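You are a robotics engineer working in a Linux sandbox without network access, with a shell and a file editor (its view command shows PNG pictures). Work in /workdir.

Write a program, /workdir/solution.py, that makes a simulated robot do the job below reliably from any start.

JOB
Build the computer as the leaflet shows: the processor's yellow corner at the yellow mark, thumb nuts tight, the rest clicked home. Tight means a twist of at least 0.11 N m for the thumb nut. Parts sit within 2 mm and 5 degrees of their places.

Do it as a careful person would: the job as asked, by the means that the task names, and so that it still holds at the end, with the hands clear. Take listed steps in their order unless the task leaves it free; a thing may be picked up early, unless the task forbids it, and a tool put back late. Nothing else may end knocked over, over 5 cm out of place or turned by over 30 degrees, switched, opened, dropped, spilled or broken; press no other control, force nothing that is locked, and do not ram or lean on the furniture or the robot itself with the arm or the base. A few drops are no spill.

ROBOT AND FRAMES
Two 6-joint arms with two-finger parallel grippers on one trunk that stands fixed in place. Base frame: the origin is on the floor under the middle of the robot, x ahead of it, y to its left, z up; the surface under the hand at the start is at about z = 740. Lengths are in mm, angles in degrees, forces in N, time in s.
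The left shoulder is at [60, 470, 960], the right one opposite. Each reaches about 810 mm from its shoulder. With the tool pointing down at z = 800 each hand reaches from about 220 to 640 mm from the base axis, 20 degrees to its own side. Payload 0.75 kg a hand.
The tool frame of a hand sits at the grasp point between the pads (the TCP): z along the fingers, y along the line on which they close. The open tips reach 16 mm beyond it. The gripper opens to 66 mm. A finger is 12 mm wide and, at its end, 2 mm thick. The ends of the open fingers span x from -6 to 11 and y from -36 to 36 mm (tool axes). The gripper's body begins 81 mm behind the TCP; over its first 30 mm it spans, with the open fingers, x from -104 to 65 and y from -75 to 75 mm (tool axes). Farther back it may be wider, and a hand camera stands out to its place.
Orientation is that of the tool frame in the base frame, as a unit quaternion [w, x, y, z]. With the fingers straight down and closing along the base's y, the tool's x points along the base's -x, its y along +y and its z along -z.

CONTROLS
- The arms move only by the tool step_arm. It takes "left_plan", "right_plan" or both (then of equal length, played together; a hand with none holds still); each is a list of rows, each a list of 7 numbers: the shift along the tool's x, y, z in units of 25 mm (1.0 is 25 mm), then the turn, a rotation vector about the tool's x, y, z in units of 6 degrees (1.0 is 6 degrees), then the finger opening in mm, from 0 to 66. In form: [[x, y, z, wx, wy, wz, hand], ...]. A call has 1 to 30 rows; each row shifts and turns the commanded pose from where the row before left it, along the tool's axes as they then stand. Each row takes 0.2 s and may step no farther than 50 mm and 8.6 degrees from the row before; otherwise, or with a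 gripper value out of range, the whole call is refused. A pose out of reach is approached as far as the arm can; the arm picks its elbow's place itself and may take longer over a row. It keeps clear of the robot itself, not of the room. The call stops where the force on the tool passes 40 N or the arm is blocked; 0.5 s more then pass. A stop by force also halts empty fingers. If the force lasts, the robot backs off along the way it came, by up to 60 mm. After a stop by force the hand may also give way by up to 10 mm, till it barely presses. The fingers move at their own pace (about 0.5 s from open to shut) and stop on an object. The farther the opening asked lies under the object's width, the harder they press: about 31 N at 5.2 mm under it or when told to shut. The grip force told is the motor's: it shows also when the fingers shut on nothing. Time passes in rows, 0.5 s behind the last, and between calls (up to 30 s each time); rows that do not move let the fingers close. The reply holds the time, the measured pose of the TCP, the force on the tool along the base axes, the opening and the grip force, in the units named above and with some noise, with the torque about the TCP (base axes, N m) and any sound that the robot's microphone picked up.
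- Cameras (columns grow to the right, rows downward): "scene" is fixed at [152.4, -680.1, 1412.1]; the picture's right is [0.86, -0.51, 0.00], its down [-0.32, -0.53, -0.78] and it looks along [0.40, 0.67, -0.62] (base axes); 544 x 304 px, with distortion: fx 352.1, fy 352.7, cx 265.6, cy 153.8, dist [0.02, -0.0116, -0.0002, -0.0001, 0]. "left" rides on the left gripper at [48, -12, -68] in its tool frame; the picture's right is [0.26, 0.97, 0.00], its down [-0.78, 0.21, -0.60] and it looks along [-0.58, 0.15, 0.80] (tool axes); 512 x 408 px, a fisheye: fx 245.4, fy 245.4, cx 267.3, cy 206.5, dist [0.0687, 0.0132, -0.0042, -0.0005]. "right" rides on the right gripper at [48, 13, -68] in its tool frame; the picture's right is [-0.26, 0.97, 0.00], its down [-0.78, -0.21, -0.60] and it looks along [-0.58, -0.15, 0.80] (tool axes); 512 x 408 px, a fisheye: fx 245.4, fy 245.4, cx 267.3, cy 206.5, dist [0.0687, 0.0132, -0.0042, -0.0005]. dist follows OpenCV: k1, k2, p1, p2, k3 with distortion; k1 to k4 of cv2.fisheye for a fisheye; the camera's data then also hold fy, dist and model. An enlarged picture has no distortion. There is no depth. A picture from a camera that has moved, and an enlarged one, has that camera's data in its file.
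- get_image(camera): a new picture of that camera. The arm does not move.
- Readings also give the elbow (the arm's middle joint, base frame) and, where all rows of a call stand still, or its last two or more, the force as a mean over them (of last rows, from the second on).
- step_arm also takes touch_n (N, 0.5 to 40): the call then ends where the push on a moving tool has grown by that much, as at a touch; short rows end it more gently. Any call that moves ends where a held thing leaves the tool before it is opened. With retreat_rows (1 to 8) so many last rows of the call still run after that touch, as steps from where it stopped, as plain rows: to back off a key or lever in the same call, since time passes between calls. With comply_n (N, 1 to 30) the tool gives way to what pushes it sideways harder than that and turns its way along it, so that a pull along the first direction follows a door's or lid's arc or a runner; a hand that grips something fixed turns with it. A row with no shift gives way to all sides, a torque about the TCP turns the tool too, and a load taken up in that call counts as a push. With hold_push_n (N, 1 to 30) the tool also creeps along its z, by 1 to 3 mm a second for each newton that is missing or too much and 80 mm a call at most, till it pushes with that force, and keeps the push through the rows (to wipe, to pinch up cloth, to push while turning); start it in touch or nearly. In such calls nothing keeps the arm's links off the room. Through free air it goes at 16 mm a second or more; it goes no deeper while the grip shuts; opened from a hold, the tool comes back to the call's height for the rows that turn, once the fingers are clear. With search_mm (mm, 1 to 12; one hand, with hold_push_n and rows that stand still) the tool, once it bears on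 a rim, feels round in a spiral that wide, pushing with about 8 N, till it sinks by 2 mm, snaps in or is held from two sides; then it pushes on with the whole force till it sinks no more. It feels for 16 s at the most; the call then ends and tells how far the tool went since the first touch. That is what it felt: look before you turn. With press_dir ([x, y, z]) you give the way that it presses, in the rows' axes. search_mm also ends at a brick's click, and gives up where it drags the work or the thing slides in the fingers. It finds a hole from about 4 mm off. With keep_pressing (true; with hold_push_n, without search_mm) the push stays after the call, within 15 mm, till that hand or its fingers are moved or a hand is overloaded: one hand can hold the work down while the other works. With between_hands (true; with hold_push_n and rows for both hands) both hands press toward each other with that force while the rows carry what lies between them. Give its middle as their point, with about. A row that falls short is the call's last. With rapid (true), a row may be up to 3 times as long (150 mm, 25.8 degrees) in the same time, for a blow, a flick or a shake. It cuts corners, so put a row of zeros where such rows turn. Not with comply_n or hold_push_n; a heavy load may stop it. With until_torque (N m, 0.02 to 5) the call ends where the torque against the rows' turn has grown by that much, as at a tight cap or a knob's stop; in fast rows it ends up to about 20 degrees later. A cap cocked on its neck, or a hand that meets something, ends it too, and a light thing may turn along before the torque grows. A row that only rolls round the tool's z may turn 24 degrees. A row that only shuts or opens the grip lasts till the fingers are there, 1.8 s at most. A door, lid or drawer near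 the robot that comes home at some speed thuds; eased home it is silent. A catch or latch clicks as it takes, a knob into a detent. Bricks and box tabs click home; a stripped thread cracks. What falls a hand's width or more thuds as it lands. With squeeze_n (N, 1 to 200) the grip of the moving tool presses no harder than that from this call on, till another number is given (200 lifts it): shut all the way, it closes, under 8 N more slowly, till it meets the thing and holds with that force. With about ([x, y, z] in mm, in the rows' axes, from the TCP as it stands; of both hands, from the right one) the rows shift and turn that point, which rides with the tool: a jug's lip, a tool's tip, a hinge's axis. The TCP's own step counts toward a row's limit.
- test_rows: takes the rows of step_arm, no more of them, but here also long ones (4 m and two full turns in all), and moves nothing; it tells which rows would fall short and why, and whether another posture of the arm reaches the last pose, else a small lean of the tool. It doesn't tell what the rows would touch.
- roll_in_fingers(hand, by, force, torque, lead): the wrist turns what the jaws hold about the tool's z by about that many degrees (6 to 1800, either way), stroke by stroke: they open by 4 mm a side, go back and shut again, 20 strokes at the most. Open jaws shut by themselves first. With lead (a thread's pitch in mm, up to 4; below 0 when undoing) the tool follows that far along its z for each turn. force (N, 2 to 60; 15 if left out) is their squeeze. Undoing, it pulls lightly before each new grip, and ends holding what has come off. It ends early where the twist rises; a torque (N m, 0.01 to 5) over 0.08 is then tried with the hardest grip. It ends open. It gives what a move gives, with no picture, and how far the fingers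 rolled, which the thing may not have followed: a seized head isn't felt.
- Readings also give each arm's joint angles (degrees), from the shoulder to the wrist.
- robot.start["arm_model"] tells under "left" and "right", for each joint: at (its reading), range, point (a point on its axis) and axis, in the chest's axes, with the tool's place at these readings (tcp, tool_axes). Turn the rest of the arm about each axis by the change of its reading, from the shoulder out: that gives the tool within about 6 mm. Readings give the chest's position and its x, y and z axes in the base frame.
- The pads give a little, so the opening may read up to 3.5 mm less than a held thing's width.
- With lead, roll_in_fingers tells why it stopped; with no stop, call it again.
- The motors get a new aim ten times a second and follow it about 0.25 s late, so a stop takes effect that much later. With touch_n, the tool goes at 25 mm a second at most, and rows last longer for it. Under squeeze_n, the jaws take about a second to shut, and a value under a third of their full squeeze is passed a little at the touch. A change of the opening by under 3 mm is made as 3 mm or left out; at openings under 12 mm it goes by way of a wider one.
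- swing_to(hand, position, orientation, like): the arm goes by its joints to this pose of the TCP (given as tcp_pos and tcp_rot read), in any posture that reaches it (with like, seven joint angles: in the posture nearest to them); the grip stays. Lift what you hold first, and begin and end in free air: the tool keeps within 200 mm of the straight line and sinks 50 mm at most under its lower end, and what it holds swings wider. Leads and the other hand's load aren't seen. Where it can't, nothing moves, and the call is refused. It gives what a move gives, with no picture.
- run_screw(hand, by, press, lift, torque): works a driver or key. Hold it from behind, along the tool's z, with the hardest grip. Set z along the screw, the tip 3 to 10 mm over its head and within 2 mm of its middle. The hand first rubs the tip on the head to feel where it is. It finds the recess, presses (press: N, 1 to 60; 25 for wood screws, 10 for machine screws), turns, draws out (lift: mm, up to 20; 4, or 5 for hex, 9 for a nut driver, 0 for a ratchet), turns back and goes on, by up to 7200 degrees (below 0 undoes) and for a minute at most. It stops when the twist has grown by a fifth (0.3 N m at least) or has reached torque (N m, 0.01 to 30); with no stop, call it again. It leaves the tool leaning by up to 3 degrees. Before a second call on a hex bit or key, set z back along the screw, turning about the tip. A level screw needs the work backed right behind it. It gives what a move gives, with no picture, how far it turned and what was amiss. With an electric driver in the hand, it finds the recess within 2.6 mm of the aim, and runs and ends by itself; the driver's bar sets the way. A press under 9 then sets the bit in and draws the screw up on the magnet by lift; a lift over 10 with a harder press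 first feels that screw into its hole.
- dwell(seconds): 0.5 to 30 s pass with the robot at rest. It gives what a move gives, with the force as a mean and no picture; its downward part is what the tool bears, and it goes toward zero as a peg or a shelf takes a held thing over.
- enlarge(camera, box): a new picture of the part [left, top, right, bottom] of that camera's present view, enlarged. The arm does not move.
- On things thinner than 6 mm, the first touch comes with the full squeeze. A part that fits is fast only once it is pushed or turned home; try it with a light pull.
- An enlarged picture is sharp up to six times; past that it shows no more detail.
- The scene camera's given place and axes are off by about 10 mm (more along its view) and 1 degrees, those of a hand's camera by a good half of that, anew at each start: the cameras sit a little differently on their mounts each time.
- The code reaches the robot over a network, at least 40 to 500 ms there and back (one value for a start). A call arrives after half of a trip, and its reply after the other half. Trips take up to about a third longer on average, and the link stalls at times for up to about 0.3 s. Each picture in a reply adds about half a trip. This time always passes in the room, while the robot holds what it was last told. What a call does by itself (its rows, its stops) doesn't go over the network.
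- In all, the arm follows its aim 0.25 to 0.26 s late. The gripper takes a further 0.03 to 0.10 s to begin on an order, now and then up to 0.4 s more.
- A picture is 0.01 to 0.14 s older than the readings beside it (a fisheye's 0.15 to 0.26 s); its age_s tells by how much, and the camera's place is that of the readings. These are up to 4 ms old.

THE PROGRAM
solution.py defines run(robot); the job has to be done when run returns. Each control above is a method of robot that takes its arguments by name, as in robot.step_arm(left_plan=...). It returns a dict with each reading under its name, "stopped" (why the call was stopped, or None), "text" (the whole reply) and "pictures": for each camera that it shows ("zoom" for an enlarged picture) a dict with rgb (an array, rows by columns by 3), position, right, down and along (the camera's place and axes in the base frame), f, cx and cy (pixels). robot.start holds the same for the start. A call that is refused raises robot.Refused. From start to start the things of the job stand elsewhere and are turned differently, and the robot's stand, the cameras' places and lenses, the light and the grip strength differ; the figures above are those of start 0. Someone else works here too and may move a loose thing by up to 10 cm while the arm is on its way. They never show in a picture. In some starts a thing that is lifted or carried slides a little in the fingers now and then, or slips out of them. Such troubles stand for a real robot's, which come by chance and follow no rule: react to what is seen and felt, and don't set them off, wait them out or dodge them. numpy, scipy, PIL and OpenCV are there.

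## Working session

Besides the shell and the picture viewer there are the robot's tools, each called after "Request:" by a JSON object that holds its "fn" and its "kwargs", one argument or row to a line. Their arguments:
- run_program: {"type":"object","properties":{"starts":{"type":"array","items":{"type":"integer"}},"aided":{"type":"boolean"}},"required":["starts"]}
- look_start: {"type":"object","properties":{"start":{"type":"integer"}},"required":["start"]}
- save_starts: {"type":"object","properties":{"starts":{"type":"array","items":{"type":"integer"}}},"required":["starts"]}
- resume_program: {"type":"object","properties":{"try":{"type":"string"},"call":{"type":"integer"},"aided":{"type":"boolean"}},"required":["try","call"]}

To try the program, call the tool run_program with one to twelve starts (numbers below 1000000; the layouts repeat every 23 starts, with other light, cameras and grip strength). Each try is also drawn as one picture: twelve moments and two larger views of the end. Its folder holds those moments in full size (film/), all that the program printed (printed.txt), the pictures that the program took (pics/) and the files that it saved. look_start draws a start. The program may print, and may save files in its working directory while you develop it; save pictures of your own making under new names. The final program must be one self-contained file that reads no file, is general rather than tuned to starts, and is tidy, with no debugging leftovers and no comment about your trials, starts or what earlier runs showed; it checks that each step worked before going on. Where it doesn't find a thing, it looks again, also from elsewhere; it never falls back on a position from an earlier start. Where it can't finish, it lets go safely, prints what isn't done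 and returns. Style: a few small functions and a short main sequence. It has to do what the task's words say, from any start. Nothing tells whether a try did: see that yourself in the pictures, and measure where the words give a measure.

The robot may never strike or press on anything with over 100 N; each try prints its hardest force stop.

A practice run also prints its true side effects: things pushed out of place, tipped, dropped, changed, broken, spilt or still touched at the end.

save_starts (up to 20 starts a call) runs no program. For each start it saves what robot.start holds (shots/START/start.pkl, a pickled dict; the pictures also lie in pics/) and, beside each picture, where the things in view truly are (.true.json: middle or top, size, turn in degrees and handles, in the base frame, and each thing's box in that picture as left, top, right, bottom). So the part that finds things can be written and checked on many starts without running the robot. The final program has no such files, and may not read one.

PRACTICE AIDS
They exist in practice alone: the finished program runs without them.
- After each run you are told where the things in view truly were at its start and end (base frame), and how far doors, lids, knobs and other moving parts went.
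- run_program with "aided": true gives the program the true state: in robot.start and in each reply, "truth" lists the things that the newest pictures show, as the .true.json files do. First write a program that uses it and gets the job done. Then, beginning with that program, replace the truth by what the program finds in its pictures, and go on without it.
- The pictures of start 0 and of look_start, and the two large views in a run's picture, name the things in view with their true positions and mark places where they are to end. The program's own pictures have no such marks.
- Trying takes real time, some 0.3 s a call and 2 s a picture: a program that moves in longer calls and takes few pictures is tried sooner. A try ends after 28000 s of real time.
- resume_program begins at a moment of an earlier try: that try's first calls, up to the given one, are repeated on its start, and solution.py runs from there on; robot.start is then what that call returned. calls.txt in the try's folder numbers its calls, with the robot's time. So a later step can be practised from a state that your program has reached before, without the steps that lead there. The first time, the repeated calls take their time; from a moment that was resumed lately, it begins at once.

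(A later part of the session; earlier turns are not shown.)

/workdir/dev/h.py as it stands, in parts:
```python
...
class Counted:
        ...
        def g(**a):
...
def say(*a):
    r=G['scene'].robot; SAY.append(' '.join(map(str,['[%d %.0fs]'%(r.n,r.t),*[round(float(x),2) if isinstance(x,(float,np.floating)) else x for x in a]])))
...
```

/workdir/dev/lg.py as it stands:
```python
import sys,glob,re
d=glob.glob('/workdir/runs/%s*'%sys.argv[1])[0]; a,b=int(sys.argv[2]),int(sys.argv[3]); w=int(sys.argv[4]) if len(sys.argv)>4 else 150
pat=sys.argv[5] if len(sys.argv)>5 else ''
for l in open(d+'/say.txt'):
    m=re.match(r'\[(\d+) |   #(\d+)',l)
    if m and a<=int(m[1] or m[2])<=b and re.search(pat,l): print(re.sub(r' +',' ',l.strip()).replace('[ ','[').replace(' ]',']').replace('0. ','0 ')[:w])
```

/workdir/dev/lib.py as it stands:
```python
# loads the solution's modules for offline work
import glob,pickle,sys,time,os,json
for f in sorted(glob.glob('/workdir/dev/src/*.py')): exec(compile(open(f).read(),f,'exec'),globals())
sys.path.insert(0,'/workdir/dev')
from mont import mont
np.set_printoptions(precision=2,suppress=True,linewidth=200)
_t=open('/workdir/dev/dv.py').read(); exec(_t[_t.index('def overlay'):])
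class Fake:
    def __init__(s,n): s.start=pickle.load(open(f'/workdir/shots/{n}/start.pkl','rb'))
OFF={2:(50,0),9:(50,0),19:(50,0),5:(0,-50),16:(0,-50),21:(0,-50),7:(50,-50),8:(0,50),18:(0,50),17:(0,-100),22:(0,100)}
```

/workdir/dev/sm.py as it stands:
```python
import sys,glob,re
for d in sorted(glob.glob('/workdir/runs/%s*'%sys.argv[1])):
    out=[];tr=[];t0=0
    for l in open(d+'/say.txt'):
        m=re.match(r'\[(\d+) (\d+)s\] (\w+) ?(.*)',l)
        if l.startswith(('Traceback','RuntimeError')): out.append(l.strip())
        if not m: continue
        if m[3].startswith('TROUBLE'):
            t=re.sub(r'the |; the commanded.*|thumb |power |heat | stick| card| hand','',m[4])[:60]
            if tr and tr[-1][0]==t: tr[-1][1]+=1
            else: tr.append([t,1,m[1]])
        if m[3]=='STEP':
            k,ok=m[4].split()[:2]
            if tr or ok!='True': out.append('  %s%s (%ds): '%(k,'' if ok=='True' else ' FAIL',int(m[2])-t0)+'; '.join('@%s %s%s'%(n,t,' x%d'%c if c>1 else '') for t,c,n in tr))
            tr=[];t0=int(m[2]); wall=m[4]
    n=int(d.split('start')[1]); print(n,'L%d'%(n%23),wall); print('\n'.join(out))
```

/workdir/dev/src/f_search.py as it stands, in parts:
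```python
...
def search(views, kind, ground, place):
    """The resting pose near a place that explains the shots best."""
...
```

```bash
cd /workdir/dev; cat src/h_skills.py src/i_screw.py
```

```text
# ---------------------------------------------------------------- picking and placing

def begin(scene):
    """Find the kit and each camera's place in the first pictures."""
    shots = [Shot(arm.sample, arm.tool @ arm.eye) for arm in scene.arms]
    for arm, shot in zip(scene.arms, shots):
        scene.calibrate_eye(arm, [shot])
        shot.pose = arm.tool @ arm.eye
    scene.find_kit(shots)
    for arm, shot in zip(scene.arms, shots):
        for _ in range(2):
            shot.pose = arm.tool @ arm.eye
            scene.locate(arm, [shot])
        snap('begin', [shot])


SURVEY = ((-100, 300, -10, 0, 0), (60, 270, -10, 30, 70), (-110, 90, -45, 10, -80), (60, 60, -45, 35, 0))


def survey(scene):
    """Look over the whole bench with both hands."""
    shots = []
    for arm in scene.arms:
        side = np.sign(SHOULDER[arm.side][1])
        for x, y, azimuth, tilt, roll in SURVEY:
            travel(scene, arm, viewpoint(arm, np.array([x, y * side, 0]), azimuth * side, tilt, roll * side, 300))
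            shots += scene.look(arm)
            snap('survey', shots[-1:]); say(arm.errors[:11], arm.margin(arm.tool))
    return shots


def take_stock(scene, shots):
    """Check which parts are where the kit keeps them, and search the shots for the others."""
    for part in scene.parts[1:]:
        part.seen = spot(scene, part, shots, anywhere=False)
    for part in scene.parts[1:]:
        if not part.seen:
            spot(scene, part, shots)


def study(scene, part):
    """Measure a part from two sides, starting from a rough idea of its place; tells whether it is there."""
    shots, rays = [], []
    for _ in range(4):
        arm = approach(scene, part, lambda azimuth, tilt: abs(tilt - 30) / 60
                       + sum(max(0, 2 - angle(ray, aimed(azimuth, tilt)[:, 2]) / 25) for ray in rays))
        before = part.middle
        shots += scene.look(arm, part.middle, part.shape.radius + 15)
        snap('study', shots[-2:])
        if not spot(scene, part, shots):
            return False
        rays = rays * bool(np.linalg.norm(part.middle - before) < 15) + [unit(part.middle - shots[-1].pose[:3, 3])]
        for spread in ([4, 4, 4, 8, 8, 8], [1.5, 1.5, 1.5, 3, 3, 3]):
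            fit = scene.fit(part, shots[-4:], np.array(spread) * np.repeat([1, min(1, 45 / part.shape.radius)], 3))
            part.pose = fit.move @ part.pose if fit.good else part.pose
        part.level()
        say('study', fit.score, part.middle, part.pose[:3, 2], heading(part.pose[:3, 0]))
        if len(rays) > 1 and fit.score > 0.55:
            return True
    return fit.good


def find(scene, part):
    """Find a loose part where it was last seen, or else anywhere on the bench."""
    if part.seen and study(scene, part):
        return
    part.seen = False
    if not (spot(scene, part, survey(scene)) and study(scene, part)):
        part.seen = False
        raise Trouble('the %s is not to be seen' % part.kind.name)


def find_build(scene):
    """See where the plate has got to after it may have been pushed far."""
    arm = approach(scene, scene.parts[0], lambda azimuth, tilt: tilt / 60)
    if not any(scene.track_build(arm, spread) for spread in (6, 15, 35)):
        raise Trouble('the plate is not to be seen')
    scene.track_build(arm, 2)


def close_in(scene, arm, part, grasp):
    """Bring the open fingers round a part, with a look at each stage."""
    arm.opening = gape(grasp)
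    travel(scene, arm, shifted(part.pose @ grasp.pose, 45 * Z))
    for height, spread in ((20, [3, 3, 0.5, 0.7, 0.7, 3]), (0, [1, 1, 0.3, 0.3, 0.3, 1])):
        shots = scene.look(arm, part.middle, part.shape.radius, without=[part])
        fit, _ = scene.measure(part, shots, np.diag(spread) ** 2)
        say('pick look', fit.score, fit.change); snap('pick', shots)
        if fit.score < 0.45 or (height and not spot(scene, part, shots[:1], anywhere=False)):
            part.sure = False
            raise Trouble('the %s is not where it was' % part.kind.name)
        arm.move(shifted(part.pose @ grasp.pose, height * Z), 6)


def grab(arm, tool, width):
    ok = arm.settle(shifted(tool, 0.4 * Z), within=(1.0, 0.9, 1.0), tries=8)
    say('at grasp', ok, gap(arm.tool, tool))
    arm.grip(0)
    say('gripped', arm.width, gap(arm.tool, tool), arm.force)
    if not width - 4.5 < arm.width < width + 1.5:
        raise Trouble('the fingers did not close as they should')


def pick(scene, arm, part, grasp):
    """Grip a part, lift it and see how it sits in the fingers."""
    close_in(scene, arm, part, grasp)
    part.rested, part.sure = part.pose, False
    grab(arm, part.pose @ grasp.pose, grasp.width)
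    arm.held, arm.grasp = part, Grasp(grasp.pose, grasp.width)
    arm.grasp.pose = inv(part.pose) @ arm.tool
    arm.move(shifted(arm.tool, 25 * Z), 5)
    ok = scene.measure_held(arm, [scene.look(arm, part.middle, part.shape.radius)])
    say('lifted', ok, arm.width, gap(arm.grasp.pose @ frame(PINCH), grasp.pose @ frame(PINCH)), arm.force)


def foot(arm):
    """Where the held part's foot is in the tool frame."""
    return inv(arm.grasp.pose)[:3, 3]


def sight(scene, arm, goal, host):
    """Measure the held part against what it goes into, with both cameras."""
    part = arm.held
    point, radius = (part.middle + goal[:3, 3]) / 2, part.shape.radius + 12
    own = scene.look(arm, point, radius, host=host)
    good = scene.measure_held(arm, [scene.look(scene.other(arm), point, radius, host=host), own])
    if not any(eye.located for eye in scene.arms):
        raise Trouble('the %s is not where it was' % host.kind.name)
    say('sight', good, [eye.located for eye in scene.arms], gap(part.pose, goal), gap(arm.grasp.pose @ frame(PINCH), arm.grasp.meant @ frame(PINCH)))
    return good


def align(scene, arm, goal, host, height):
    """Bring the held part to some height over its goal, by sight."""
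    askew = np.clip(40 / arm.held.shape.radius, 0.4, 1.2)
    for _ in range(4):
        sight(scene, arm, goal, host)
        hover, end = shifted(arm.held.like(goal), height * Z), arm.held.like(goal) @ arm.grasp.pose
        if arm.margin(end) < -1 or room(scene, arm, end, arm.width, {arm.held: frame(-999 * Z)}) < -2.5:
            raise Trouble('the %s has slid too far in the fingers' % arm.held.kind.name)
        miss = gap(arm.held.pose, hover)
        if np.hypot(*miss[:2]) < 1.5 and -2 < miss[2] < 3 and np.abs(miss[3:]).max() < askew:
            return
        if np.linalg.norm(miss[:3]) > 5:
            arm.move(shifted(hover, 1.5 * Z) @ arm.grasp.pose, 4)
        ok = arm.settle(hover @ arm.grasp.pose, foot(arm), (1, 1.5, 0.8 * askew), 4)
        say(' settled', ok, gap(arm.held.pose, hover))


def lodged(part, goal, seat):
    """Whether a part is so far into its seat that it can stand there alone."""
    *aside, height = gap(part.pose, goal)[:3]
    return -2.5 < height < seat.inside and np.hypot(*aside) < (2 if height < 1.5 else 1)


def click_home(arm, point, most):
    for push in range(8, most + 1, 6):
        if not arm.clicked:
            arm.press(point, -push * Z)
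            say('press', push, apply(arm.tool, point), arm.force, arm.width, arm.q[1])
    return arm.clicked


def insert(scene, arm, seat, goal, host):
    """Peck the held part into its seat, with a fresh look now and then."""
    part, rng = arm.held, np.random.default_rng()
    arm.clicked, rim = False, seat.entry
    for peck in range(24):
        if peck % 4 == 0:
            align(scene, arm, goal, host, rim + 5)
            goal = part.like(goal)
        aim = shifted(goal, np.r_[rng.normal(size=2) * min(0.04 * peck, 0.7), 0])
        left = arm.lower(aim @ arm.grasp.pose, foot(arm), rim)
        say('peck', peck, gap(part.pose, goal), arm.force)
        if left < seat.inside + 1 or arm.clicked:
            if click_home(arm, foot(arm), seat.force):
                return
            arm.press(foot(arm), -4 * Z)
            if sight(scene, arm, goal, host) and lodged(part, goal, seat):
                return
        arm.relax(foot(arm))
        rim = seat.entry if peck % 4 == 3 or left > seat.entry - 3 else max(left, min(seat.entry, 5))
        arm.move(shifted(goal, (rim + (5 if rim == seat.entry else 3)) * Z) @ arm.grasp.pose, 4, free=rim == seat.entry)
    raise Trouble('the %s does not go into its place' % part.kind.name)


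def push_home(scene, part, seat, host):
    """Click a part home with shut fingertips on its top."""
    top = apply(part.pose, [0, 0, part.kind.top])
    options = []
    for arm, azimuth, tilt, roll in product(scene.arms, range(-180, 180, 15), range(0, 46, 15), (0, 180)):
        R = aimed(azimuth, tilt, roll)
        tip = np.array([2.8 - 4.5 * np.sign(R[2, 0]) * (tilt > 0), 0, 15.5])
        tool = frame(top - R @ tip, R)
        options.append((reach_cost(arm, tool, 4) + tilt / 120, arm, tool, tip))
    for cost, arm, tool, tip in sorted(options, key=lambda option: option[0]):
        if cost < np.inf and room(scene, arm, shifted(tool, -4 * Z), 0, {part: shifted(part.pose, -8 * Z)}) > 1:
            break
    else:
        raise Trouble('no finger reaches the %s' % part.kind.name)
    say('push', arm.side, cost, angle(tool[:3, 2], -Z))
    arm.opening, arm.clicked = 0, False
    travel(scene, arm, shifted(tool, 15 * Z))
    scene.look(arm, top, 40, host=host)
    arm.settle(shifted(tool, 6 * Z), tip, (1, 2, 2))
    arm.lower(shifted(tool, -2 * Z), tip, 2)
    clicked = click_home(arm, tip, seat.force + 6)
    arm.relax(tip)
    arm.move(shifted(arm.tool, 30 * Z), 5)
    return clicked


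def release(arm):
    arm.relax(foot(arm))
    arm.held = None
    arm.grip(gape(arm.grasp))
    arm.move(shifted(arm.tool, 30 * Z), 5)


def inspect(scene, arm, part, host):
    """Measure a part that has been let go, with both cameras."""
    prior, good = np.diag([1.5, 1.5, 2, 2, 2, 2]) ** 2, False
    for eye in (scene.other(arm), arm):
        shots = scene.look(eye, part.middle, part.shape.radius + 10, host=host)
        fit, prior = scene.measure(part, shots, prior)
        good |= fit.good
        snap('inspect %.2f' % fit.score, shots)
    return good


def set_down(scene, arm, pose):
    """Put the held part down on the mat, or back into its holder."""
    part, rng = arm.held, np.random.default_rng()
    rim = 0 if part.kind.rest is not None and part.kind.name != 'thumb nut' else 8
    travel(scene, arm, shifted(pose, 25 * Z) @ arm.grasp.pose)
    for peck in range(10):
        scene.measure_held(arm, [scene.look(arm, part.middle, part.shape.radius + 12)])
        aim = shifted(pose, np.r_[rng.normal(size=2) * 0.15 * peck, -3])
        arm.move(shifted(aim, (rim + 14) * Z) @ arm.grasp.pose, 4)
        arm.settle(shifted(aim, (rim + 12) * Z) @ arm.grasp.pose, foot(arm), (1.5, 1.5, 1.2), 4)
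        left = arm.lower(aim @ arm.grasp.pose, foot(arm), rim + 3)
        say('set down', peck, left, gap(part.pose, pose))
        if left < 6:
            break
        arm.relax(foot(arm))
        arm.move(shifted(arm.tool, 6 * Z), 4)
    release(arm)
    part.pose = pose
    part.level()


def plan_carry(scene, seat, part):
    """The carry that takes a part to its seat, after a change of hands or grasp if that is needed."""
    carry = Carry(scene, part, part.pose, scene.goal(seat), seat.force)
    if carry.cost > 4 and part.kind.rest is not None:
        first = plan_relay(scene, part, scene.goal(seat), seat.force, min(carry.cost - 1.5, 15))
        if first:
            say('relay', carry.cost, first.cost, first.arm.side, untwist(first.end))
            pick(scene, first.arm, part, first.grasp)
            set_down(scene, first.arm, first.end)
            find(scene, part)
            carry = Carry(scene, part, part.pose, scene.goal(seat), seat.force)
    if carry.cost == np.inf:
        part.sure = False
        raise Trouble('no hand can take the %s to its place' % part.kind.name)
    return carry


def install(scene, seat, part):
    """Fetch a part and put it into its seat, while the other hand's camera watches."""
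    host, carry = scene.named(seat.host)[0], plan_carry(scene, seat, part)
    arm, watcher, grasp, place = carry.arm, scene.other(carry.arm), carry.grasp, inv(host.pose) @ carry.end
    say('INSTALL', part.kind.name, arm.side, carry.cost, untwist(grasp.pose), angle(grasp.pose[:3, 2], -Z), arm.margin(carry.end @ grasp.pose))
    hover = shifted(carry.end, (seat.entry + 5) * Z)
    watch(scene, watcher, part, hover, hover @ grasp.pose, part.pose @ grasp.pose)
    post = watcher.q
    pick(scene, arm, part, grasp)
    travel(scene, arm, shifted(host.pose @ place, (seat.entry + 14) * Z) @ arm.grasp.pose)
    if np.abs(watcher.q - post).max() > 5:
        watch(scene, watcher, part, hover, hover @ grasp.pose, arm.tool)
    insert(scene, arm, seat, host.pose @ place, host)
    part.clicked = arm.clicked
    release(arm)
    part.pose = part.like(scene.goal(seat))
    good = inspect(scene, arm, part, host)
    say('DONE', part.kind.name, good, arm.clicked, gap(part.pose, part.like(scene.goal(seat))))
    if not good and not part.clicked:
        raise Trouble('the %s is not to be seen in its place' % part.kind.name)


# ---------------------------------------------------------------- thumb nuts

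PITCH, RUN, STRIDE = 0.8, 4.7, 7


def plan_strokes(scene, nut, seat):
    """The hand, and the longest sweep of grasps round a nut's head that it can make clockwise."""
    best = (0,)
    for arm, tilt, roll in product(scene.arms, (0, 15, 25, 35, 45, 55, 65), (0, 180)):
        R = [aimed(azimuth, tilt, roll) for azimuth in range(180, -360, -STRIDE)]
        tools = [frame(seat[:3, 3] + 37 * Z - turn @ PINCH, turn) for turn in R]
        sweep = []
        for tool, margin in zip(tools, [min(arm.margin(tool), arm.margin(shifted(tool, 20 * Z))) for tool in tools]):
            fits = margin > 2 and room(scene, arm, tool, 32, {nut: seat}) > 1
            sweep = sweep + [tool] if fits else []
            worth = min(len(sweep), 26) - tilt / 30
            if worth > best[0]:
                best = worth, arm, sweep[-26:]
    return best[1:]


def stroke(arm, sweep, careful):
    """Go back round a nut with open fingers, and turn it through a sweep; tells whether they slipped on it."""
    now = np.argmin([np.linalg.norm(gap(tool, arm.tool)[3:]) for tool in sweep])
    back = [arm.solve(tool) for tool in sweep[now::-1]]
    arm.follow(back + back[-1:], opening=32)
    miss = arm.miss(sweep[0], PINCH)
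    if careful:
        arm.settle(sweep[0], within=(1, 1.5, 2))
    try:
        arm.follow([arm.solve(shifted(tool, -Z)) for tool in sweep + sweep[-1:]], False, opening=0)
    except Slip:
        say('slip', arm.moment, arm.width)
        arm.grip(32)
        arm.regain()
        return True
    say(miss, arm.miss(sweep[-1], PINCH), arm.moment, arm.force, arm.width)
    if arm.width < 10:
        raise Trouble('the thumb nut is not on its stud')
    return False


def screw(scene, nut, seat, height, host):
    """Turn a nut down its stud, stroke by stroke, until the fingers slip on it."""
    arm, sweep = plan_strokes(scene, nut, seat)
    say('strokes', arm.side, len(sweep) * STRIDE, angle(sweep[0][:3, 2], -Z), height)
    arm.opening = 32
    travel(scene, arm, shifted(sweep[len(sweep) // 2], 30 * Z))
    snap('screw', scene.look(arm, nut.middle, 35, host=host))
    arm.move(shifted(sweep[len(sweep) // 2], height * Z), 5)
    twists, tight = [], False
    while height > -2.4 and not tight:
        tight = stroke(arm, [shifted(tool, max(0, height) * Z) for tool in sweep], len(twists) < 2)
        height -= PITCH * STRIDE * (len(sweep) - 1) / 360
        twists.append(arm.moment[2])
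        tight |= height < -0.6 and len(twists) > 3 and min(twists[-3:]) > np.median(twists[:len(twists) // 2]) + 0.07
    arm.grip(32)
    arm.move(shifted(arm.tool, 30 * Z), 6)
    return arm, tight, height
```

```bash
cd /workdir/dev; cat src/j_drag.py h.py x8.py build.py
```

```text
# ---------------------------------------------------------------- drawing the plate within reach

RUB_RADIUS, LEEWAY = 130, 38


def strayed(pose):
    return np.linalg.norm(apply(pose, PLATE.middle) - PLATE.middle)


def plate_poses(scene, limit):
    """The poses within a distance from its first place to which the plate can slide without meeting anything."""
    plate = scene.parts[0]
    points = np.vstack([FIXTURES] + [apply(part.pose, part.kind.skin) for part in scene.parts if part.seen and not part.fitted])
    points = points[(points[:, 2] < 30) & (np.abs(points[:, 1] - 25) < 250)]
    poses = [turned(frame((x, y, 0)), Z * turn, PLATE.middle + [x, y, 0])
             for turn, x, y in product(range(-6, 19, 6), range(-44, 1, 4), range(-34, 77, 10))]
    return [pose for pose in poses if strayed(pose) <= limit
            and all(PLATE.distance(apply(inv(between(plate.pose, pose, share)), points), 4).min() > 3 for share in (1, 0.6))]


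def handle_costs(scene, pose):
    """What it costs to draw the plate to a pose with each hand and grasp: the pull has to turn it as wanted."""
    plate = scene.parts[0]
    shift, turn = apply(pose, PLATE.middle) - plate.middle, np.radians(gap(pose, plate.pose)[5])
    levers = (plate.pose @ plate.kind.tools @ [*PINCH, 1])[:, :3] - plate.middle
    way = np.hypot(np.linalg.norm(shift), RUB_RADIUS * turn) + 1e-6
    awry = (RUB_RADIUS ** 2 * turn - np.cross(levers, shift)[:, 2]) / way
    knob = np.array([grasp.width > 20 for grasp in plate.kind.grasps])
    rolls = knob * (0.3 + 3 * (1 - ((plate.pose @ plate.kind.tools)[:, :3, 1] @ unit(shift)) ** 2))
    return np.array([(reach_cost(arm, plate.pose @ plate.kind.tools) + reach_cost(arm, pose @ plate.kind.tools)) / 2
                     + (awry / 40) ** 2 + rolls + np.linalg.norm(shift) / 150 + abs(turn) * 2 for arm in scene.arms])


def prospects(scene, steps, poses):
    """What some steps will cost with the plate at each of some poses."""
    plate, before, total = scene.parts[0], {}, 0
    for seat in steps:
        part = next(part for part in scene.named(seat.name) if not part.fitted and part not in before)
        kind, rooms, ends = part.kind, Rooms(scene, part), part.kind.alike(scene.goal(seat))
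        fetch = np.array([[reach_cost(arm, part.pose @ kind.tools)] for arm in scene.arms])
        fetch = np.minimum(fetch, 5 if kind.rest is None else 1.5) + kind.costs
        if kind.turns is ANY_TURN:
            ends, fetch = ends[:1], 0
        tools = ends[:, None] @ kind.tools
        tables = [fetch + np.array([reach_cost(arm, pose @ inv(plate.pose) @ tools.reshape(-1, 4, 4), seat.force / 10)
                                    .reshape(len(ends), -1) for arm in scene.arms]) for pose in poses]
        costs = np.minimum(cheapest(tables, lambda a, e, g: rooms(a, ends[e], g), 9)[0], 9)
        total = total + costs + np.maximum(costs - 3, 0)
        before[part], part.pose = part.pose, ends[0]
    for part, pose in before.items():
        part.pose = pose
    return total


def plan_drag(scene, steps, limit):
    """The hand, grasp and new pose of the plate that make some steps easiest, if the gain is worth a drag."""
    plate, poses = scene.parts[0], plate_poses(scene, limit)
    rooms = Rooms(scene, plate)
    costs, how = cheapest([handle_costs(scene, pose) for pose in poses], lambda a, g: rooms(a, plate.pose, g), 4)
    poses, how, costs = np.array(poses)[costs < 4], how[costs < 4], costs[costs < 4]
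    now, *then = prospects(scene, steps, [plate.pose, *poses]) + [1.5 * (strayed(pose) > LEEWAY) for pose in (plate.pose, *poses)]
    if len(poses) and (strayed(plate.pose) > limit + 6 or min(then + costs) < now - 2):
        best = np.argmin(then + costs)
        say('DRAG', now, then[best], costs[best], apply(poses[best], PLATE.middle) - PLATE.middle, rotvec(poses[best])[2], how[best][0], apply(plate.kind.tools[how[best][1]], PINCH))
        return scene.arms[how[best][0]], plate.kind.grasps[how[best][1]], poses[best]


def haul(arm, build, goal):
    """Drag the build by what the fingers hold, with a pull that grows while it stays behind."""
    start, poses = arm.tool, [part.pose for part in build]
    way = arm.miss(goal, PINCH) * [1, 1, 0]
    pull = 5 * unit(way)
    for _ in range(50):
        left = arm.miss(goal, PINCH) @ unit(way)
        if left < 3 or np.linalg.norm(pull) > 25:
            break
        ahead = between(start, goal, np.clip(1 - (left - 9) / np.linalg.norm(way), 0.1, 1))
        q = arm.solve(ahead, arm.q)
        arm.send([q + arm.slack(q).mean(0) + arm.bear(PINCH, pull, q)] * 2)
        pull += 0.13 * arm.miss(ahead, PINCH) * [1, 1, 0]
        shift = (apply(arm.tool, PINCH) - apply(start, PINCH)) * [1, 1, 0]
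        for part, pose in zip(build, poses):
            part.pose = shifted(turned(pose, gap(arm.tool, start)[5] * Z, apply(start, PINCH)), shift)
        say('haul', gap(goal, arm.tool), pull, arm.force, arm.width)
    arm.press(PINCH, np.zeros(3))


def drag(scene, arm, grasp, pose):
    """Draw the plate over the mat, and see where it has got to."""
    plate = scene.parts[0]
    arm.opening = gape(grasp)
    travel(scene, arm, shifted(plate.pose @ grasp.pose, 35 * Z))
    snap('handle', scene.look(arm, apply(plate.pose @ grasp.pose, PINCH), 50, host=plate))
    arm.move(plate.pose @ grasp.pose, 6)
    grab(arm, plate.pose @ grasp.pose, grasp.width)
    haul(arm, scene.build(), pose @ inv(plate.pose) @ arm.tool)
    arm.grip(gape(grasp))
    arm.move(shifted(arm.tool, 35 * Z), 6)
    find_build(scene)


def bring_within_reach(scene, steps, limit):
    for _ in range(4):
        plan = plan_drag(scene, steps, limit)
        if not plan:
            return
        try:
            drag(scene, *plan)
        except Trouble as trouble:
            recover(scene, trouble)


# ======== development harness
import pickle, base64, traceback, time, zlib
np.set_printoptions(precision=2,suppress=True,linewidth=200)
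class Counted:
    def __init__(s, robot, n): s._r=robot; s.n=n; s.start=robot.start; s.Refused=robot.Refused; s.last=robot.start; s.t=0; s.truth={}
    def __getattr__(s,k):
        f=getattr(s._r,k)
        def g(**a):
            if k!='test_rows': s.n+=1
            if time.time()-T0>WALL: raise RuntimeError('wall limit')
            r=f(**a)
            if 'time_s' in r: s.last=r; s.t=r['time_s']
            extra=[l for l in r['text'].split('\n') if l.strip() and not l.startswith(('left_','right_','time_s','chest','left joints allow','right joints allow'))]
            if extra and k not in ('get_image','enlarge'): SAY.append('   #%d %s: '%(s.n,k)+' | '.join(extra)[:260])
            if 'truth' in r: s.truth=r['truth']
            return r
        return g
def get_state(scene):
    ix={id(p):i for i,p in enumerate(scene.parts)}
    arms=[dict({k:v for k,v in vars(a).items() if k not in ('robot','held','grasp','sample')},sample=dict(a.sample,rgb=np.zeros(a.sample['rgb'].shape[:2]+(0,))),held=ix.get(id(a.held)),grasp=dict(vars(a.grasp)) if a.grasp else None) for a in scene.arms]
    parts=[{k:v for k,v in vars(p).items() if k not in ('shape','kind')} for p in scene.parts]
    rest={k:v for k,v in vars(scene).items() if k not in ('robot','arms','parts','bench','leaflet')}
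    return pickle.dumps((arms,parts,rest))
def set_state(blob,robot=None):
    arms,parts,rest=pickle.loads(blob)
    scene=Scene.__new__(Scene); scene.robot=robot; vars(scene).update(rest)
    scene.bench, scene.leaflet = Body(BENCH, frame()), Body(LEAFLET, frame())
    scene.parts=[Part(kind, home) for kind in KINDS.values() for home in kind.homes]
    for p,d in zip(scene.parts,parts): vars(p).update(d)
    scene.arms=[]
    for d in arms:
        a=Arm.__new__(Arm); vars(a).update(d); a.robot=robot
        a.held=None if d['held'] is None else scene.parts[d['held']]
        if d['grasp']: a.grasp=Grasp.__new__(Grasp); vars(a.grasp).update(d['grasp'])
        scene.arms.append(a)
    return scene
LOG=[]; CK={}; G={}
def snap(label,shots=()):
    sc=G['scene']
    LOG.append((sc.robot.n,label,[({k:v for k,v in vars(s).items() if k not in ('slopes','rgb','hands')},cv2.imencode('.jpg',s.rgb,[1,96])[1]) for s in shots],get_state(sc)))
SAY=[]
def say(*a):
    r=G['scene'].robot; SAY.append(' '.join(map(str,['[%d %.0fs]'%(r.n,r.t),*[round(float(x),2) if isinstance(x,(float,np.floating)) else x for x in a]])))
def checkpoint(name):
    sc=G['scene']
    sc.arms[0].call('dwell',seconds=0.5)
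    CK[name]=(sc.robot.n,get_state(sc)); say('checkpoint',name)
def run(robot):
    try:
        if RESUME:
            n,blob=pickle.loads(zlib.decompress(base64.b64decode(RESUME)))
            r=Counted(robot,n); G['scene']=set_state(blob,r)
        else:
            r=Counted(robot,0); G['scene']=Scene(r)
        experiment(G['scene'])
    except Exception: SAY.append(traceback.format_exc(limit=-6)); print(traceback.format_exc(limit=-1)[-200:])
    finally:
        say('end'); open('say.txt','w').write('\n'.join(SAY)+'\n'); pickle.dump(LOG,open('log.pkl','wb')); pickle.dump(CK,open('ck.pkl','wb'))
def experiment(scene):
    if not RESUME: begin(scene); take_stock(scene,survey(scene)); scene.k=0; scene.bad=[]
    for k,seat in list(enumerate(STEPS[:LAST]))[scene.k:]:
        if k in (5,6,8) and 4 in scene.bad or k==4 and 3 in scene.bad: scene.bad.append(k); continue
        if k in (1,9): bring_within_reach(scene,STEPS[1:9] if k==1 else STEPS[9:],100 if k==1 else LEEWAY)
        ok=do_step(scene,STEPS[k:]); say('STEP',k,ok,'wall %.0f cpu %.0f'%(time.time()-T0,time.process_time()))
        scene.k=k+1
        if not ok: scene.bad.append(k)
        checkpoint('s%d'%k)
        if not ok and k==0: break
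    for arm in scene.arms: park(scene,arm)
    print('failed steps',scene.bad)
T0=time.time()
LAST=16; WALL=5400
# python build.py experiment.py [run-folder checkpoint]
import sys,glob,pickle,base64,zlib
src=''.join(open(f).read() for f in sorted(glob.glob('/workdir/dev/src/*.py')))
res=None
if len(sys.argv)>2:
    d=glob.glob('/workdir/runs/%s*'%sys.argv[2])[0]; ck=pickle.load(open(d+'/ck.pkl','rb'))[sys.argv[3]]
    res=base64.b64encode(zlib.compress(pickle.dumps(ck))); print('resume',d.split('/')[-1],'call',ck[0])
open('/workdir/solution.py','w').write(src+open('/workdir/dev/h.py').read()+'RESUME=%r\n'%res+open('/workdir/dev/xc.py').read()+open(sys.argv[1]).read())
```

```bash
cd /workdir/dev; python sm.py 042 | cut -c1-260 | head -120; cat vl.py vc.py
```

```text
162 L1 15 False wall 1873 cpu 291
  0 (222s): @128 motherboard does not sit right
  4 FAIL (407s): @534 fingers did not close as they should x6
  14 (156s): @1272 drive is not where it was
  15 FAIL (438s): @1386 drive is not where it was x6
163 L2 0 False wall 1537 cpu 195
  0 FAIL (2134s): @432 motherboard does not go into its place; @515 motherboard slipped out of fingers; @568 motherboard has slid too far in fingers; @571 left arm stopped in row 16 (left): arm was blocked; @1220 motherboard does not go into its place x2; @167
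164 L3 15 True wall 2248 cpu 361
  5 FAIL (403s): @672 fingers did not close as they should x6
  13 (172s): @1625 button is not where it was x2
165 L4 15 True wall 2491 cpu 403
  7 (216s): @884 no can take sink to its place
  9 (202s): @1073 right arm stopped in row 2 (right): arm was blocked x2
  11 FAIL (295s): @1334 sound has slid too far in fingers; @1378 no can take sound to its place x5
  13 FAIL (254s): @1555 button is not where it was x3; @1676 right arm refused: it found no way there; nothing moved x15
  14 FAIL (88s): @1713 right arm refused: it found no way there; nothing moved x10; @1746 right arm stopped in row 4 (right): force on tool passed its; @1748 right arm refused: it found no way there; nothing moved x9; @1779 right arm stopped in row 3 (right): 
  15 (231s): @1813 right arm stopped in row 3 (right): force on tool passed its; @1815 right arm refused: it found no way there; nothing moved x4; @1835 drive is not where it was x2
166 L5 15 True wall 2637 cpu 405
  7 FAIL (260s): @797 no can take sink to its place x4; @879 right arm stopped (right): arm was blocked (hand on robot's  x14
  8 FAIL (75s): @905 right arm stopped (right): arm was blocked (hand on robot's  x5; @914 right arm refused: it found no way there; nothing moved; @916 right arm stopped (right): arm was blocked (hand on robot's  x24
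  9 (225s): @964 right arm refused: it found no way there; nothing moved x15; @1004 right arm stopped in row 2 (right): force on tool passed its
  12 (283s): @1252 graphics is not where it was x3
  13 (257s): @1419 button is not where it was x2
  14 FAIL (353s): @1552 drive is not where it was x6
  15 (318s): @1733 drive is not where it was x3
168 L7 15 True wall 2565 cpu 408
  1 (475s): @269 no can take nut to its place
  4 (151s): @627 cooler slipped out of fingers
  12 (126s): @1567 graphics is not where it was
  13 FAIL (375s): @1681 button is not where it was x6
  14 (149s): @1916 drive is not where it was
169 L8 15 True wall 1569 cpu 315
  2 FAIL (62s): @275 fingers did not close as they should; @276 left arm refused: it found no way there; nothing moved x29
  3 FAIL (47s): @313 left arm refused: it found no way there; nothing moved x30
  7 FAIL (697s): @408 fingers did not close as they should; @497 sink is not to be seen x5
  12 (114s): @1037 graphics is not where it was
  15 (266s): @1283 drive is not where it was x3
171 L10 15 False wall 2387 cpu 371
  7 FAIL (121s): @837 no can take sink to its place x3; @889 right arm refused: it found no way there; nothing moved x19
  9 (146s): @1016 right arm stopped in row 2 (right): arm was blocked
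  11 FAIL (299s): @1238 sound has slid too far in fingers; @1282 no can take sound to its place x5
  12 (146s): @1413 graphics is not where it was x2
  15 FAIL (357s): @1700 drive is not where it was x6
175 L14 15 True wall 2058 cpu 330
  1 (390s): @129 right arm stopped in row 2 (right): arm was blocked
  5 FAIL (208s): @690 fingers did not close as they should x3; @789 left arm refused: it found no way there; nothing moved x19
  6 FAIL (4s): @809 left arm refused: it found no way there; nothing moved x30
  9 (139s): @1077 right arm stopped in row 2 (right): arm was blocked
  13 FAIL (251s): @1618 button is not where it was x3; @1751 right arm refused: it found no way there; nothing moved x15
178 L17 15 False wall 2595 cpu 405
  0 (378s): @64 plate is not where it was
  12 FAIL (300s): @1464 graphics is not where it was x6
  13 (318s): @1642 button is not where it was x4
  15 FAIL (338s): @1933 drive is not where it was x6
181 L20 15 True wall 2688 cpu 490
  0 (267s): @63 plate is not where it was
  1 FAIL (394s): @230 no can take nut to its place; @282 fingers did not close as they should; @285 right arm refused: it found no way there; nothing moved x4; @332 fingers did not close as they should x2; @389 right arm refused: it found no way there; nothing
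  5 FAIL (402s): @792 fingers did not close as they should; @858 nut has slid too far in fingers; @931 fingers did not close as they should x3; @1024 right arm refused: it found no way there; nothing moved x9
  8 FAIL (576s): @1362 fan slipped out of fingers; @1485 fan does not click x5
  9 (127s): @1726 right arm stopped in row 2 (right): arm was blocked
  11 FAIL (337s): @1900 sound slipped out of fingers; @1971 no can take sound to its place x5
183 L22 15 False wall 3122 cpu 661
  1 FAIL (757s): @393 right arm refused: it found no way there; nothing moved x2; @719 no can take nut to its place x4
  6 FAIL (421s): @1248 no can take nut to its place x4; @1367 nut is not where it was; @1389 no can take nut to its place
  10 FAIL (408s): @1800 memory has slid too far in fingers; @1846 no can take memory to its place x5
  13 (300s): @2105 button is not where it was x3
  15 FAIL (463s): @2368 drive is not where it was x3; @2500 drive is not to be seen x3
# python vw.py run 'indices' cols [scale] [raw]   : overlays of logged looks
exec(open('/workdir/dev/lib.py').read()); exec(open('/workdir/dev/h.py').read())
def load(run): return pickle.load(open(glob.glob('/workdir/runs/%s*'%run)[0]+'/log.pkl','rb'))
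def unpack(entry):
    n,label,shots,state=entry; out=[]
    for d,j in shots:
        s=Shot.__new__(Shot); vars(s).update(d); s.slopes={}; s.rgb=cv2.imdecode(j,1); out.append(s)
    sc=set_state(state)
    for s in out: s.hands=sc.hands()
    return sc,out
def face(shot,origin,u,v,ur,vr,ppm,grid=5):
    a=np.arange(*ur,1/ppm); b=np.arange(*vr,1/ppm)[::-1]
    P=origin+a[None,:,None]*u+b[:,None,None]*v
    im=cv2.remap(shot.rgb[:,:,::-1].copy(),shot.project(P).astype(np.float32),None,cv2.INTER_CUBIC)
    im=(255*(im/255.)**.65).astype(np.uint8)
    for x in np.arange(np.ceil(ur[0]/grid)*grid,ur[1],grid):
        c=int(round((x-ur[0])*ppm)); im[::6,min(c,im.shape[1]-1)]=(0,255,255); cv2.putText(im,'%g'%x,(c-8,11),0,.38,(255,255,255),1,cv2.LINE_AA)
    for y in np.arange(np.ceil(vr[0]/grid)*grid,vr[1],grid):
        r=len(b)-1-int(round((y-vr[0])*ppm)); im[r,::6]=(0,255,255); cv2.putText(im,'%g'%y,(0,r+4),0,.38,(255,255,255),1,cv2.LINE_AA)
    return im
def side(shot,origin,ur,vr,ppm,grid=5):
    d=origin-shot.pose[:3,3]; return face(shot,origin,unit(np.cross(d,Z)),Z,ur,vr,ppm,grid)
# python vc.py cols scale run/start:call[:w|z|r] ...   overlays of the looks logged at these calls
import sys
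ARG=sys.argv[:]; __name__='x'
exec(open('/workdir/dev/vl.py').read())
os.system('rm -f /workdir/v/a.png')
ims=[];LL={};lab=[]
for a in ARG[3:]:
    run,call,*m=a.split(':'); m=m[0] if m else 'wz'
    if run not in LL: LL={run:load('%s_start%s'%tuple(run.split('/')))}
    es=[e for e in LL[run] if e[2] and e[0]<=int(call)]; es=[e for e in es if e[0]==es[-1][0]]
    for e in es[-2:]:
        sc,shots=unpack(e)
        for k,s in enumerate(shots):
            if 'wz'[k] not in m: continue
            z=float(ARG[2])*512/max(s.size); s.rgb=(255*(s.rgb/255.)**.75).astype(np.uint8)
            ims.append(cv2.resize(s.rgb[:,:,::-1],None,fx=z,fy=z,interpolation=cv2.INTER_CUBIC) if 'r' in m else overlay(s,[sc.bench]+[p for p in sc.parts if p.seen]+sc.hands(),[],z,7/z))
            lab.append('%s #%d %s'%(run,e[0],e[1]))
show(mont(ims,int(ARG[1]),1,lab))
```

```bash
cd /workdir/dev; python lg.py 042_start162 1372 1400 170; python vc.py 3 0.9 042/162:1386:zr 042/162:1386:z 042/168:1681:zr 042/168:1681:z 042/178:1464:zr 042/178:1464:z
```

```text
[1374 2273s] build 0.68 [-1.04 0.6 -0.48 0.08 -0.02 0.13] [-11.99 -18.96 0 0 0 -4.92]
[1382 2283s] pick look 0.52 [0.34 -0.43 0.22 -1.38 -0.16 -1.77]
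[1382 2283s] spot drive 0.25
[1386 2287s] pick look 0.38 [-0.04 0.9 0.04 -0.44 -0.03 -1.94]
[1386 2287s] TROUBLE the drive is not where it was
[1397 2314s] build 0.79 [0.35 -1.12 -0.74 -0.1 0.03 -0.11] [-11.55 -19.55 0 0 0 -5.04]
[1399 2316s] build 0.78 [-0.16 -0.11 -0.62 -0.09 0.02 0.02] [-11.62 -19.4 0 0 0 -5.03]
```

View /workdir/v/a.png

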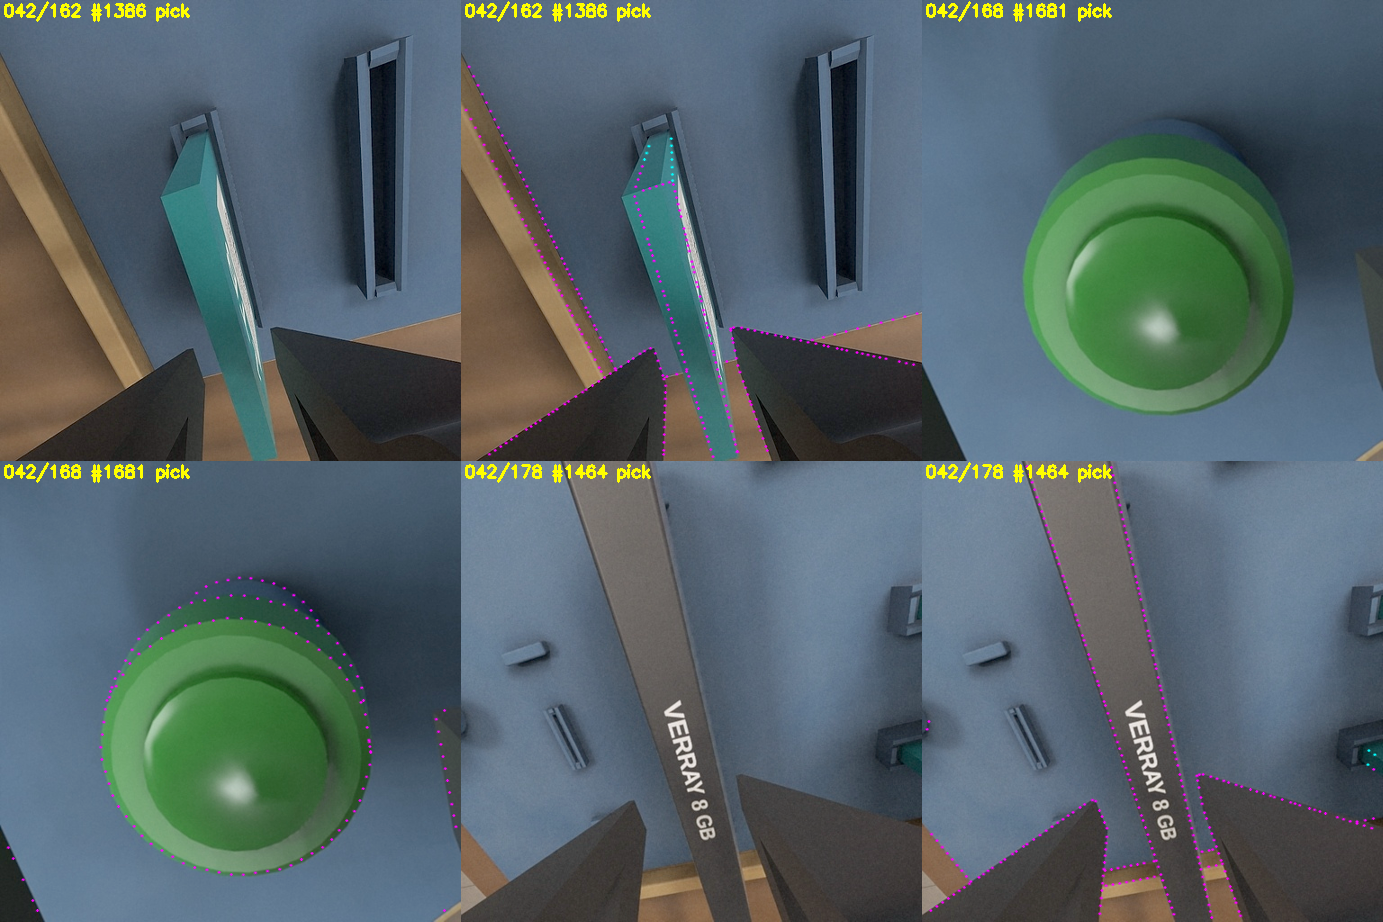

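```bash
cd /workdir/dev; cat /workdir/runs/042*/say.txt | grep -E '^   #' | sed -E 's/^   #[0-9]+ //; s/[0-9]+(\.[0-9]+)?/N/g' | cut -c1-230 | sort | uniq -c | sort -rn | head -30; python lg.py 042_start169 255 277 220
```

```text
   2480 step_arm: stops so far: N
    793 dwell: stops so far: N
    506 swing_to: stops so far: N
    367 step_arm: stops so far: N, the hardest at N N
    225 dwell: stops so far: N, the hardest at N N
    174 swing_to: stops so far: N, the hardest at N N
     49 step_arm: heard: snap
     46 step_arm: right hand out of reach, approached as far as the arm can: row N (row N: the arm would meet the robot's body; short by N mm and N degrees)
     43 swing_to: stops so far: N | stopped (right hand): the arm was blocked (hand on the robot's body); the commanded pose is now the measured one
     22 step_arm: heard: snap | stops so far: N
     10 step_arm: right hand out of reach, approached as far as the arm can: row N (row N: the arm would meet the robot's body; short by N mm and N degrees) | stops so far: N
      8 step_arm: the left wrist leant on something, up to N N | stops so far: N
      7 step_arm: heard: snap | stops so far: N, the hardest at N N
      6 step_arm: stops so far: N | stopped in row N (right hand): the arm was blocked; the commanded pose is now the measured one
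      6 step_arm: left hand out of reach, approached as far as the arm can: row N (row N: the arm would meet the robot's body; short by N mm and N degrees) | stops so far: N
      4 step_arm: stops so far: N, the hardest at N N | stopped in row N (left hand): the force on the tool passed its limit at N N (the readings are from after the stop); the commanded pose is now the measured one
      4 step_arm: stopped in row N (right hand): the held thing left the tool; the commanded pose is now the measured one
      4 step_arm: left hand out of reach, approached as far as the arm can: row N (row N: the arm would meet the robot's body; short by N mm and N degrees)
      3 step_arm: stopped in row N (left hand): the held thing left the tool; the commanded pose is now the measured one
      2 step_arm: stops so far: N | stopped in row N (right hand): the held thing left the tool; the commanded pose is now the measured one
      2 step_arm: stops so far: N | stopped in row N (left hand): the arm was blocked; the commanded pose is now the measured one
      2 step_arm: right hand out of reach, approached as far as the arm can: row N (row N: the arm would meet the robot's body; short by N mm and N degrees) | stops so far: N, the hardest at N N
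      2 step_arm: right hand out of reach, approached as far as the arm can: row N (row N: joint N at its end (N is at the shoulder); short by N mm and N degrees) | stops so far: N, the hardest at N N | stopped in row N (right hand): the 
      2 step_arm: left hand out of reach, approached as far as the arm can: row N (row N: the arm would meet the robot's body; short by N mm and N degrees) | the left wrist leant on something, up to N N | stops so far: N
      1 step_arm: stops so far: N, the hardest at N N | stopped in row N (right hand): the force on the tool passed its limit at N N (the readings are from after the stop); the commanded pose is now the measured one
      1 step_arm: right hand out of reach, approached as far as the arm can: row N (row N: the arm would meet the robot's body; short by N mm and N degrees) | stops so far: N, the hardest at N N | stopped in row N (right hand): the force 
      1 step_arm: right hand out of reach, approached as far as the arm can: row N (row N: the arm can't take that pose from this posture; short by N mm and N degrees)
      1 step_arm: left hand out of reach, approached as far as the arm can: row N (row N: joint N at its end (N is at the shoulder); short by N mm and N degrees)
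      1 step_arm: heard: thud | stopped in row N (left hand): the held thing left the tool; the commanded pose is now the measured one
#258 step_arm: left hand out of reach, approached as far as the arm can: row 22 (row 22: the arm would meet the robot's body; short by 4.0 mm and 2.0 degrees)
[261 522s] pick look 0.72 [0.68 -0.01 -1.36 -0.33 -0.61 0.03]
[261 522s] spot thumb nut 0.34
[265 529s] pick look 0.48 [-0.06 -0.11 -0.64 0.04 -0.04 -1.7]
#266 step_arm: left hand out of reach, approached as far as the arm can: row 20 (row 20: the arm would meet the robot's body; short by 4.0 mm and 1.0 degrees)
[274 543s] at grasp False [28.32 54.22 36.82 -11.39 -0.72 28.24]
[275 544s] gripped 0.0 [28.24 54. 36.72 -11.46 -0.65 28.23] [-0.5 0.6 1.4]
[275 544s] TROUBLE the fingers did not close as they should
[276 544s] TROUBLE2 the left arm refused: it found no way there; nothing moved
[277 544s] TROUBLE2 the left arm refused: it found no way there; nothing moved
```

```bash
cd /workdir/dev; cat > t60.py <<'E'
import glob,re,sys,collections,numpy as np
S=collections.defaultdict(list)
for d in sorted(glob.glob('/workdir/runs/%s*'%sys.argv[1])):
    name=None
    for l in open(d+'/say.txt'):
        m=re.search(r'INSTALL (.*?) (left|right) ',l)
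        if m: name=m.group(1); n=0; g=None
        if '] peck' in l: n+=1
        m=re.search(r'\] sight .*\[([^\[\]]*)\]$',l.strip())
        if m: g=np.array(m.group(1).split(),float)
        if name and ('] DONE' in l or 'TROUBLE ' in l):
            if g is not None: S[name].append('%d%s(%.0f,%.0f)'%(n,'' if 'DONE' in l else '!',np.linalg.norm(g[:3]),np.linalg.norm(g[3:])))
            name=None
for k,v in S.items(): print(k,' '.join(v))
E
python t60.py 042
```

```text
motherboard 2(2,0) 24!(3,24) 0!(1,34) 24!(5,24) 24!(1,23) 0!(1,32) 2(1,1) 1(1,1) 1(2,1) 5(7,2) 1(1,1) 1(2,2) 1(2,3) 4(3,2) 2(1,3) 13(2,24)
thumb nut 1(1,1) 1(1,0) 1(1,1) 1(3,0) 1(5,1) 1(0,1) 1(1,0) 1(0,0) 1(1,3) 1(1,1) 1(0,2) 1(1,1) 1(4,1) 1(1,1) 1(1,0) 1(2,0) 1(4,5) 1(1,1) 1(0,2) 1(0,2) 1(2,1) 1(1,0) 1(2,2) 4(2,8) 1(0,1) 1(3,0) 1(2,1) 1(1,1) 1(1,1) 0!(1,13) 1(1,0) 1(1,1) 1(0,1)
processor 1(1,3) 1(0,0) 1(1,1) 1(2,1) 1(1,3) 1(2,2) 1(1,1) 1(1,0) 1(1,2) 1(1,1)
heat sink 1(3,1) 1(2,3) 1(1,2) 1(1,1) 1(1,0) 1(0,0) 1(1,2) 1(2,2)
memory stick 1(3,1) 1(1,0) 1(2,1) 1(1,1) 1(1,2) 1(2,1) 1(1,1) 1(2,2) 1(1,2) 1(1,0) 1(2,1) 1(0,1) 1(1,1) 1(1,1) 1(2,0) 1(1,1) 1(0,0) 1(1,1) 1(0,2) 1(1,1) 1(1,1) 4!(41,44)
sound card 1(1,1) 1(1,2) 0!(13,21) 1(1,1) 1(18,3) 1(1,0) 0!(5,12) 1(2,1) 1(4,1) 1(1,1)
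graphics card 1(0,1) 1(2,1) 1(3,1) 1(4,0) 1(8,4) 1(4,0) 1(13,3) 15(1,2) 1(4,1) 2(3,1)
power button 1(2,1) 1(1,1) 1(1,2) 1(1,0) 1(0,1) 1(1,3) 1(1,2) 1(1,3)
drive 1(1,1) 2(1,1) 2(2,0) 2(1,1) 1(1,1) 2(10,1) 1(1,1) 2(1,1) 1(1,1) 1(1,0) 1(1,0) 1(0,0) 2(0,0) 1(2,1) 1(0,1) 1(1,1)
cooler 1(1,0) 1(2,1) 1(1,1) 1(3,1) 1(1,0) 1(2,1) 1(2,0) 1(2,1) 1(0,1)
fan 1(1,0) 1(0,1) 3(2,5) 1(4,3) 1(1,0) 1(0,1) 1(1,0) 1(0,0)
```

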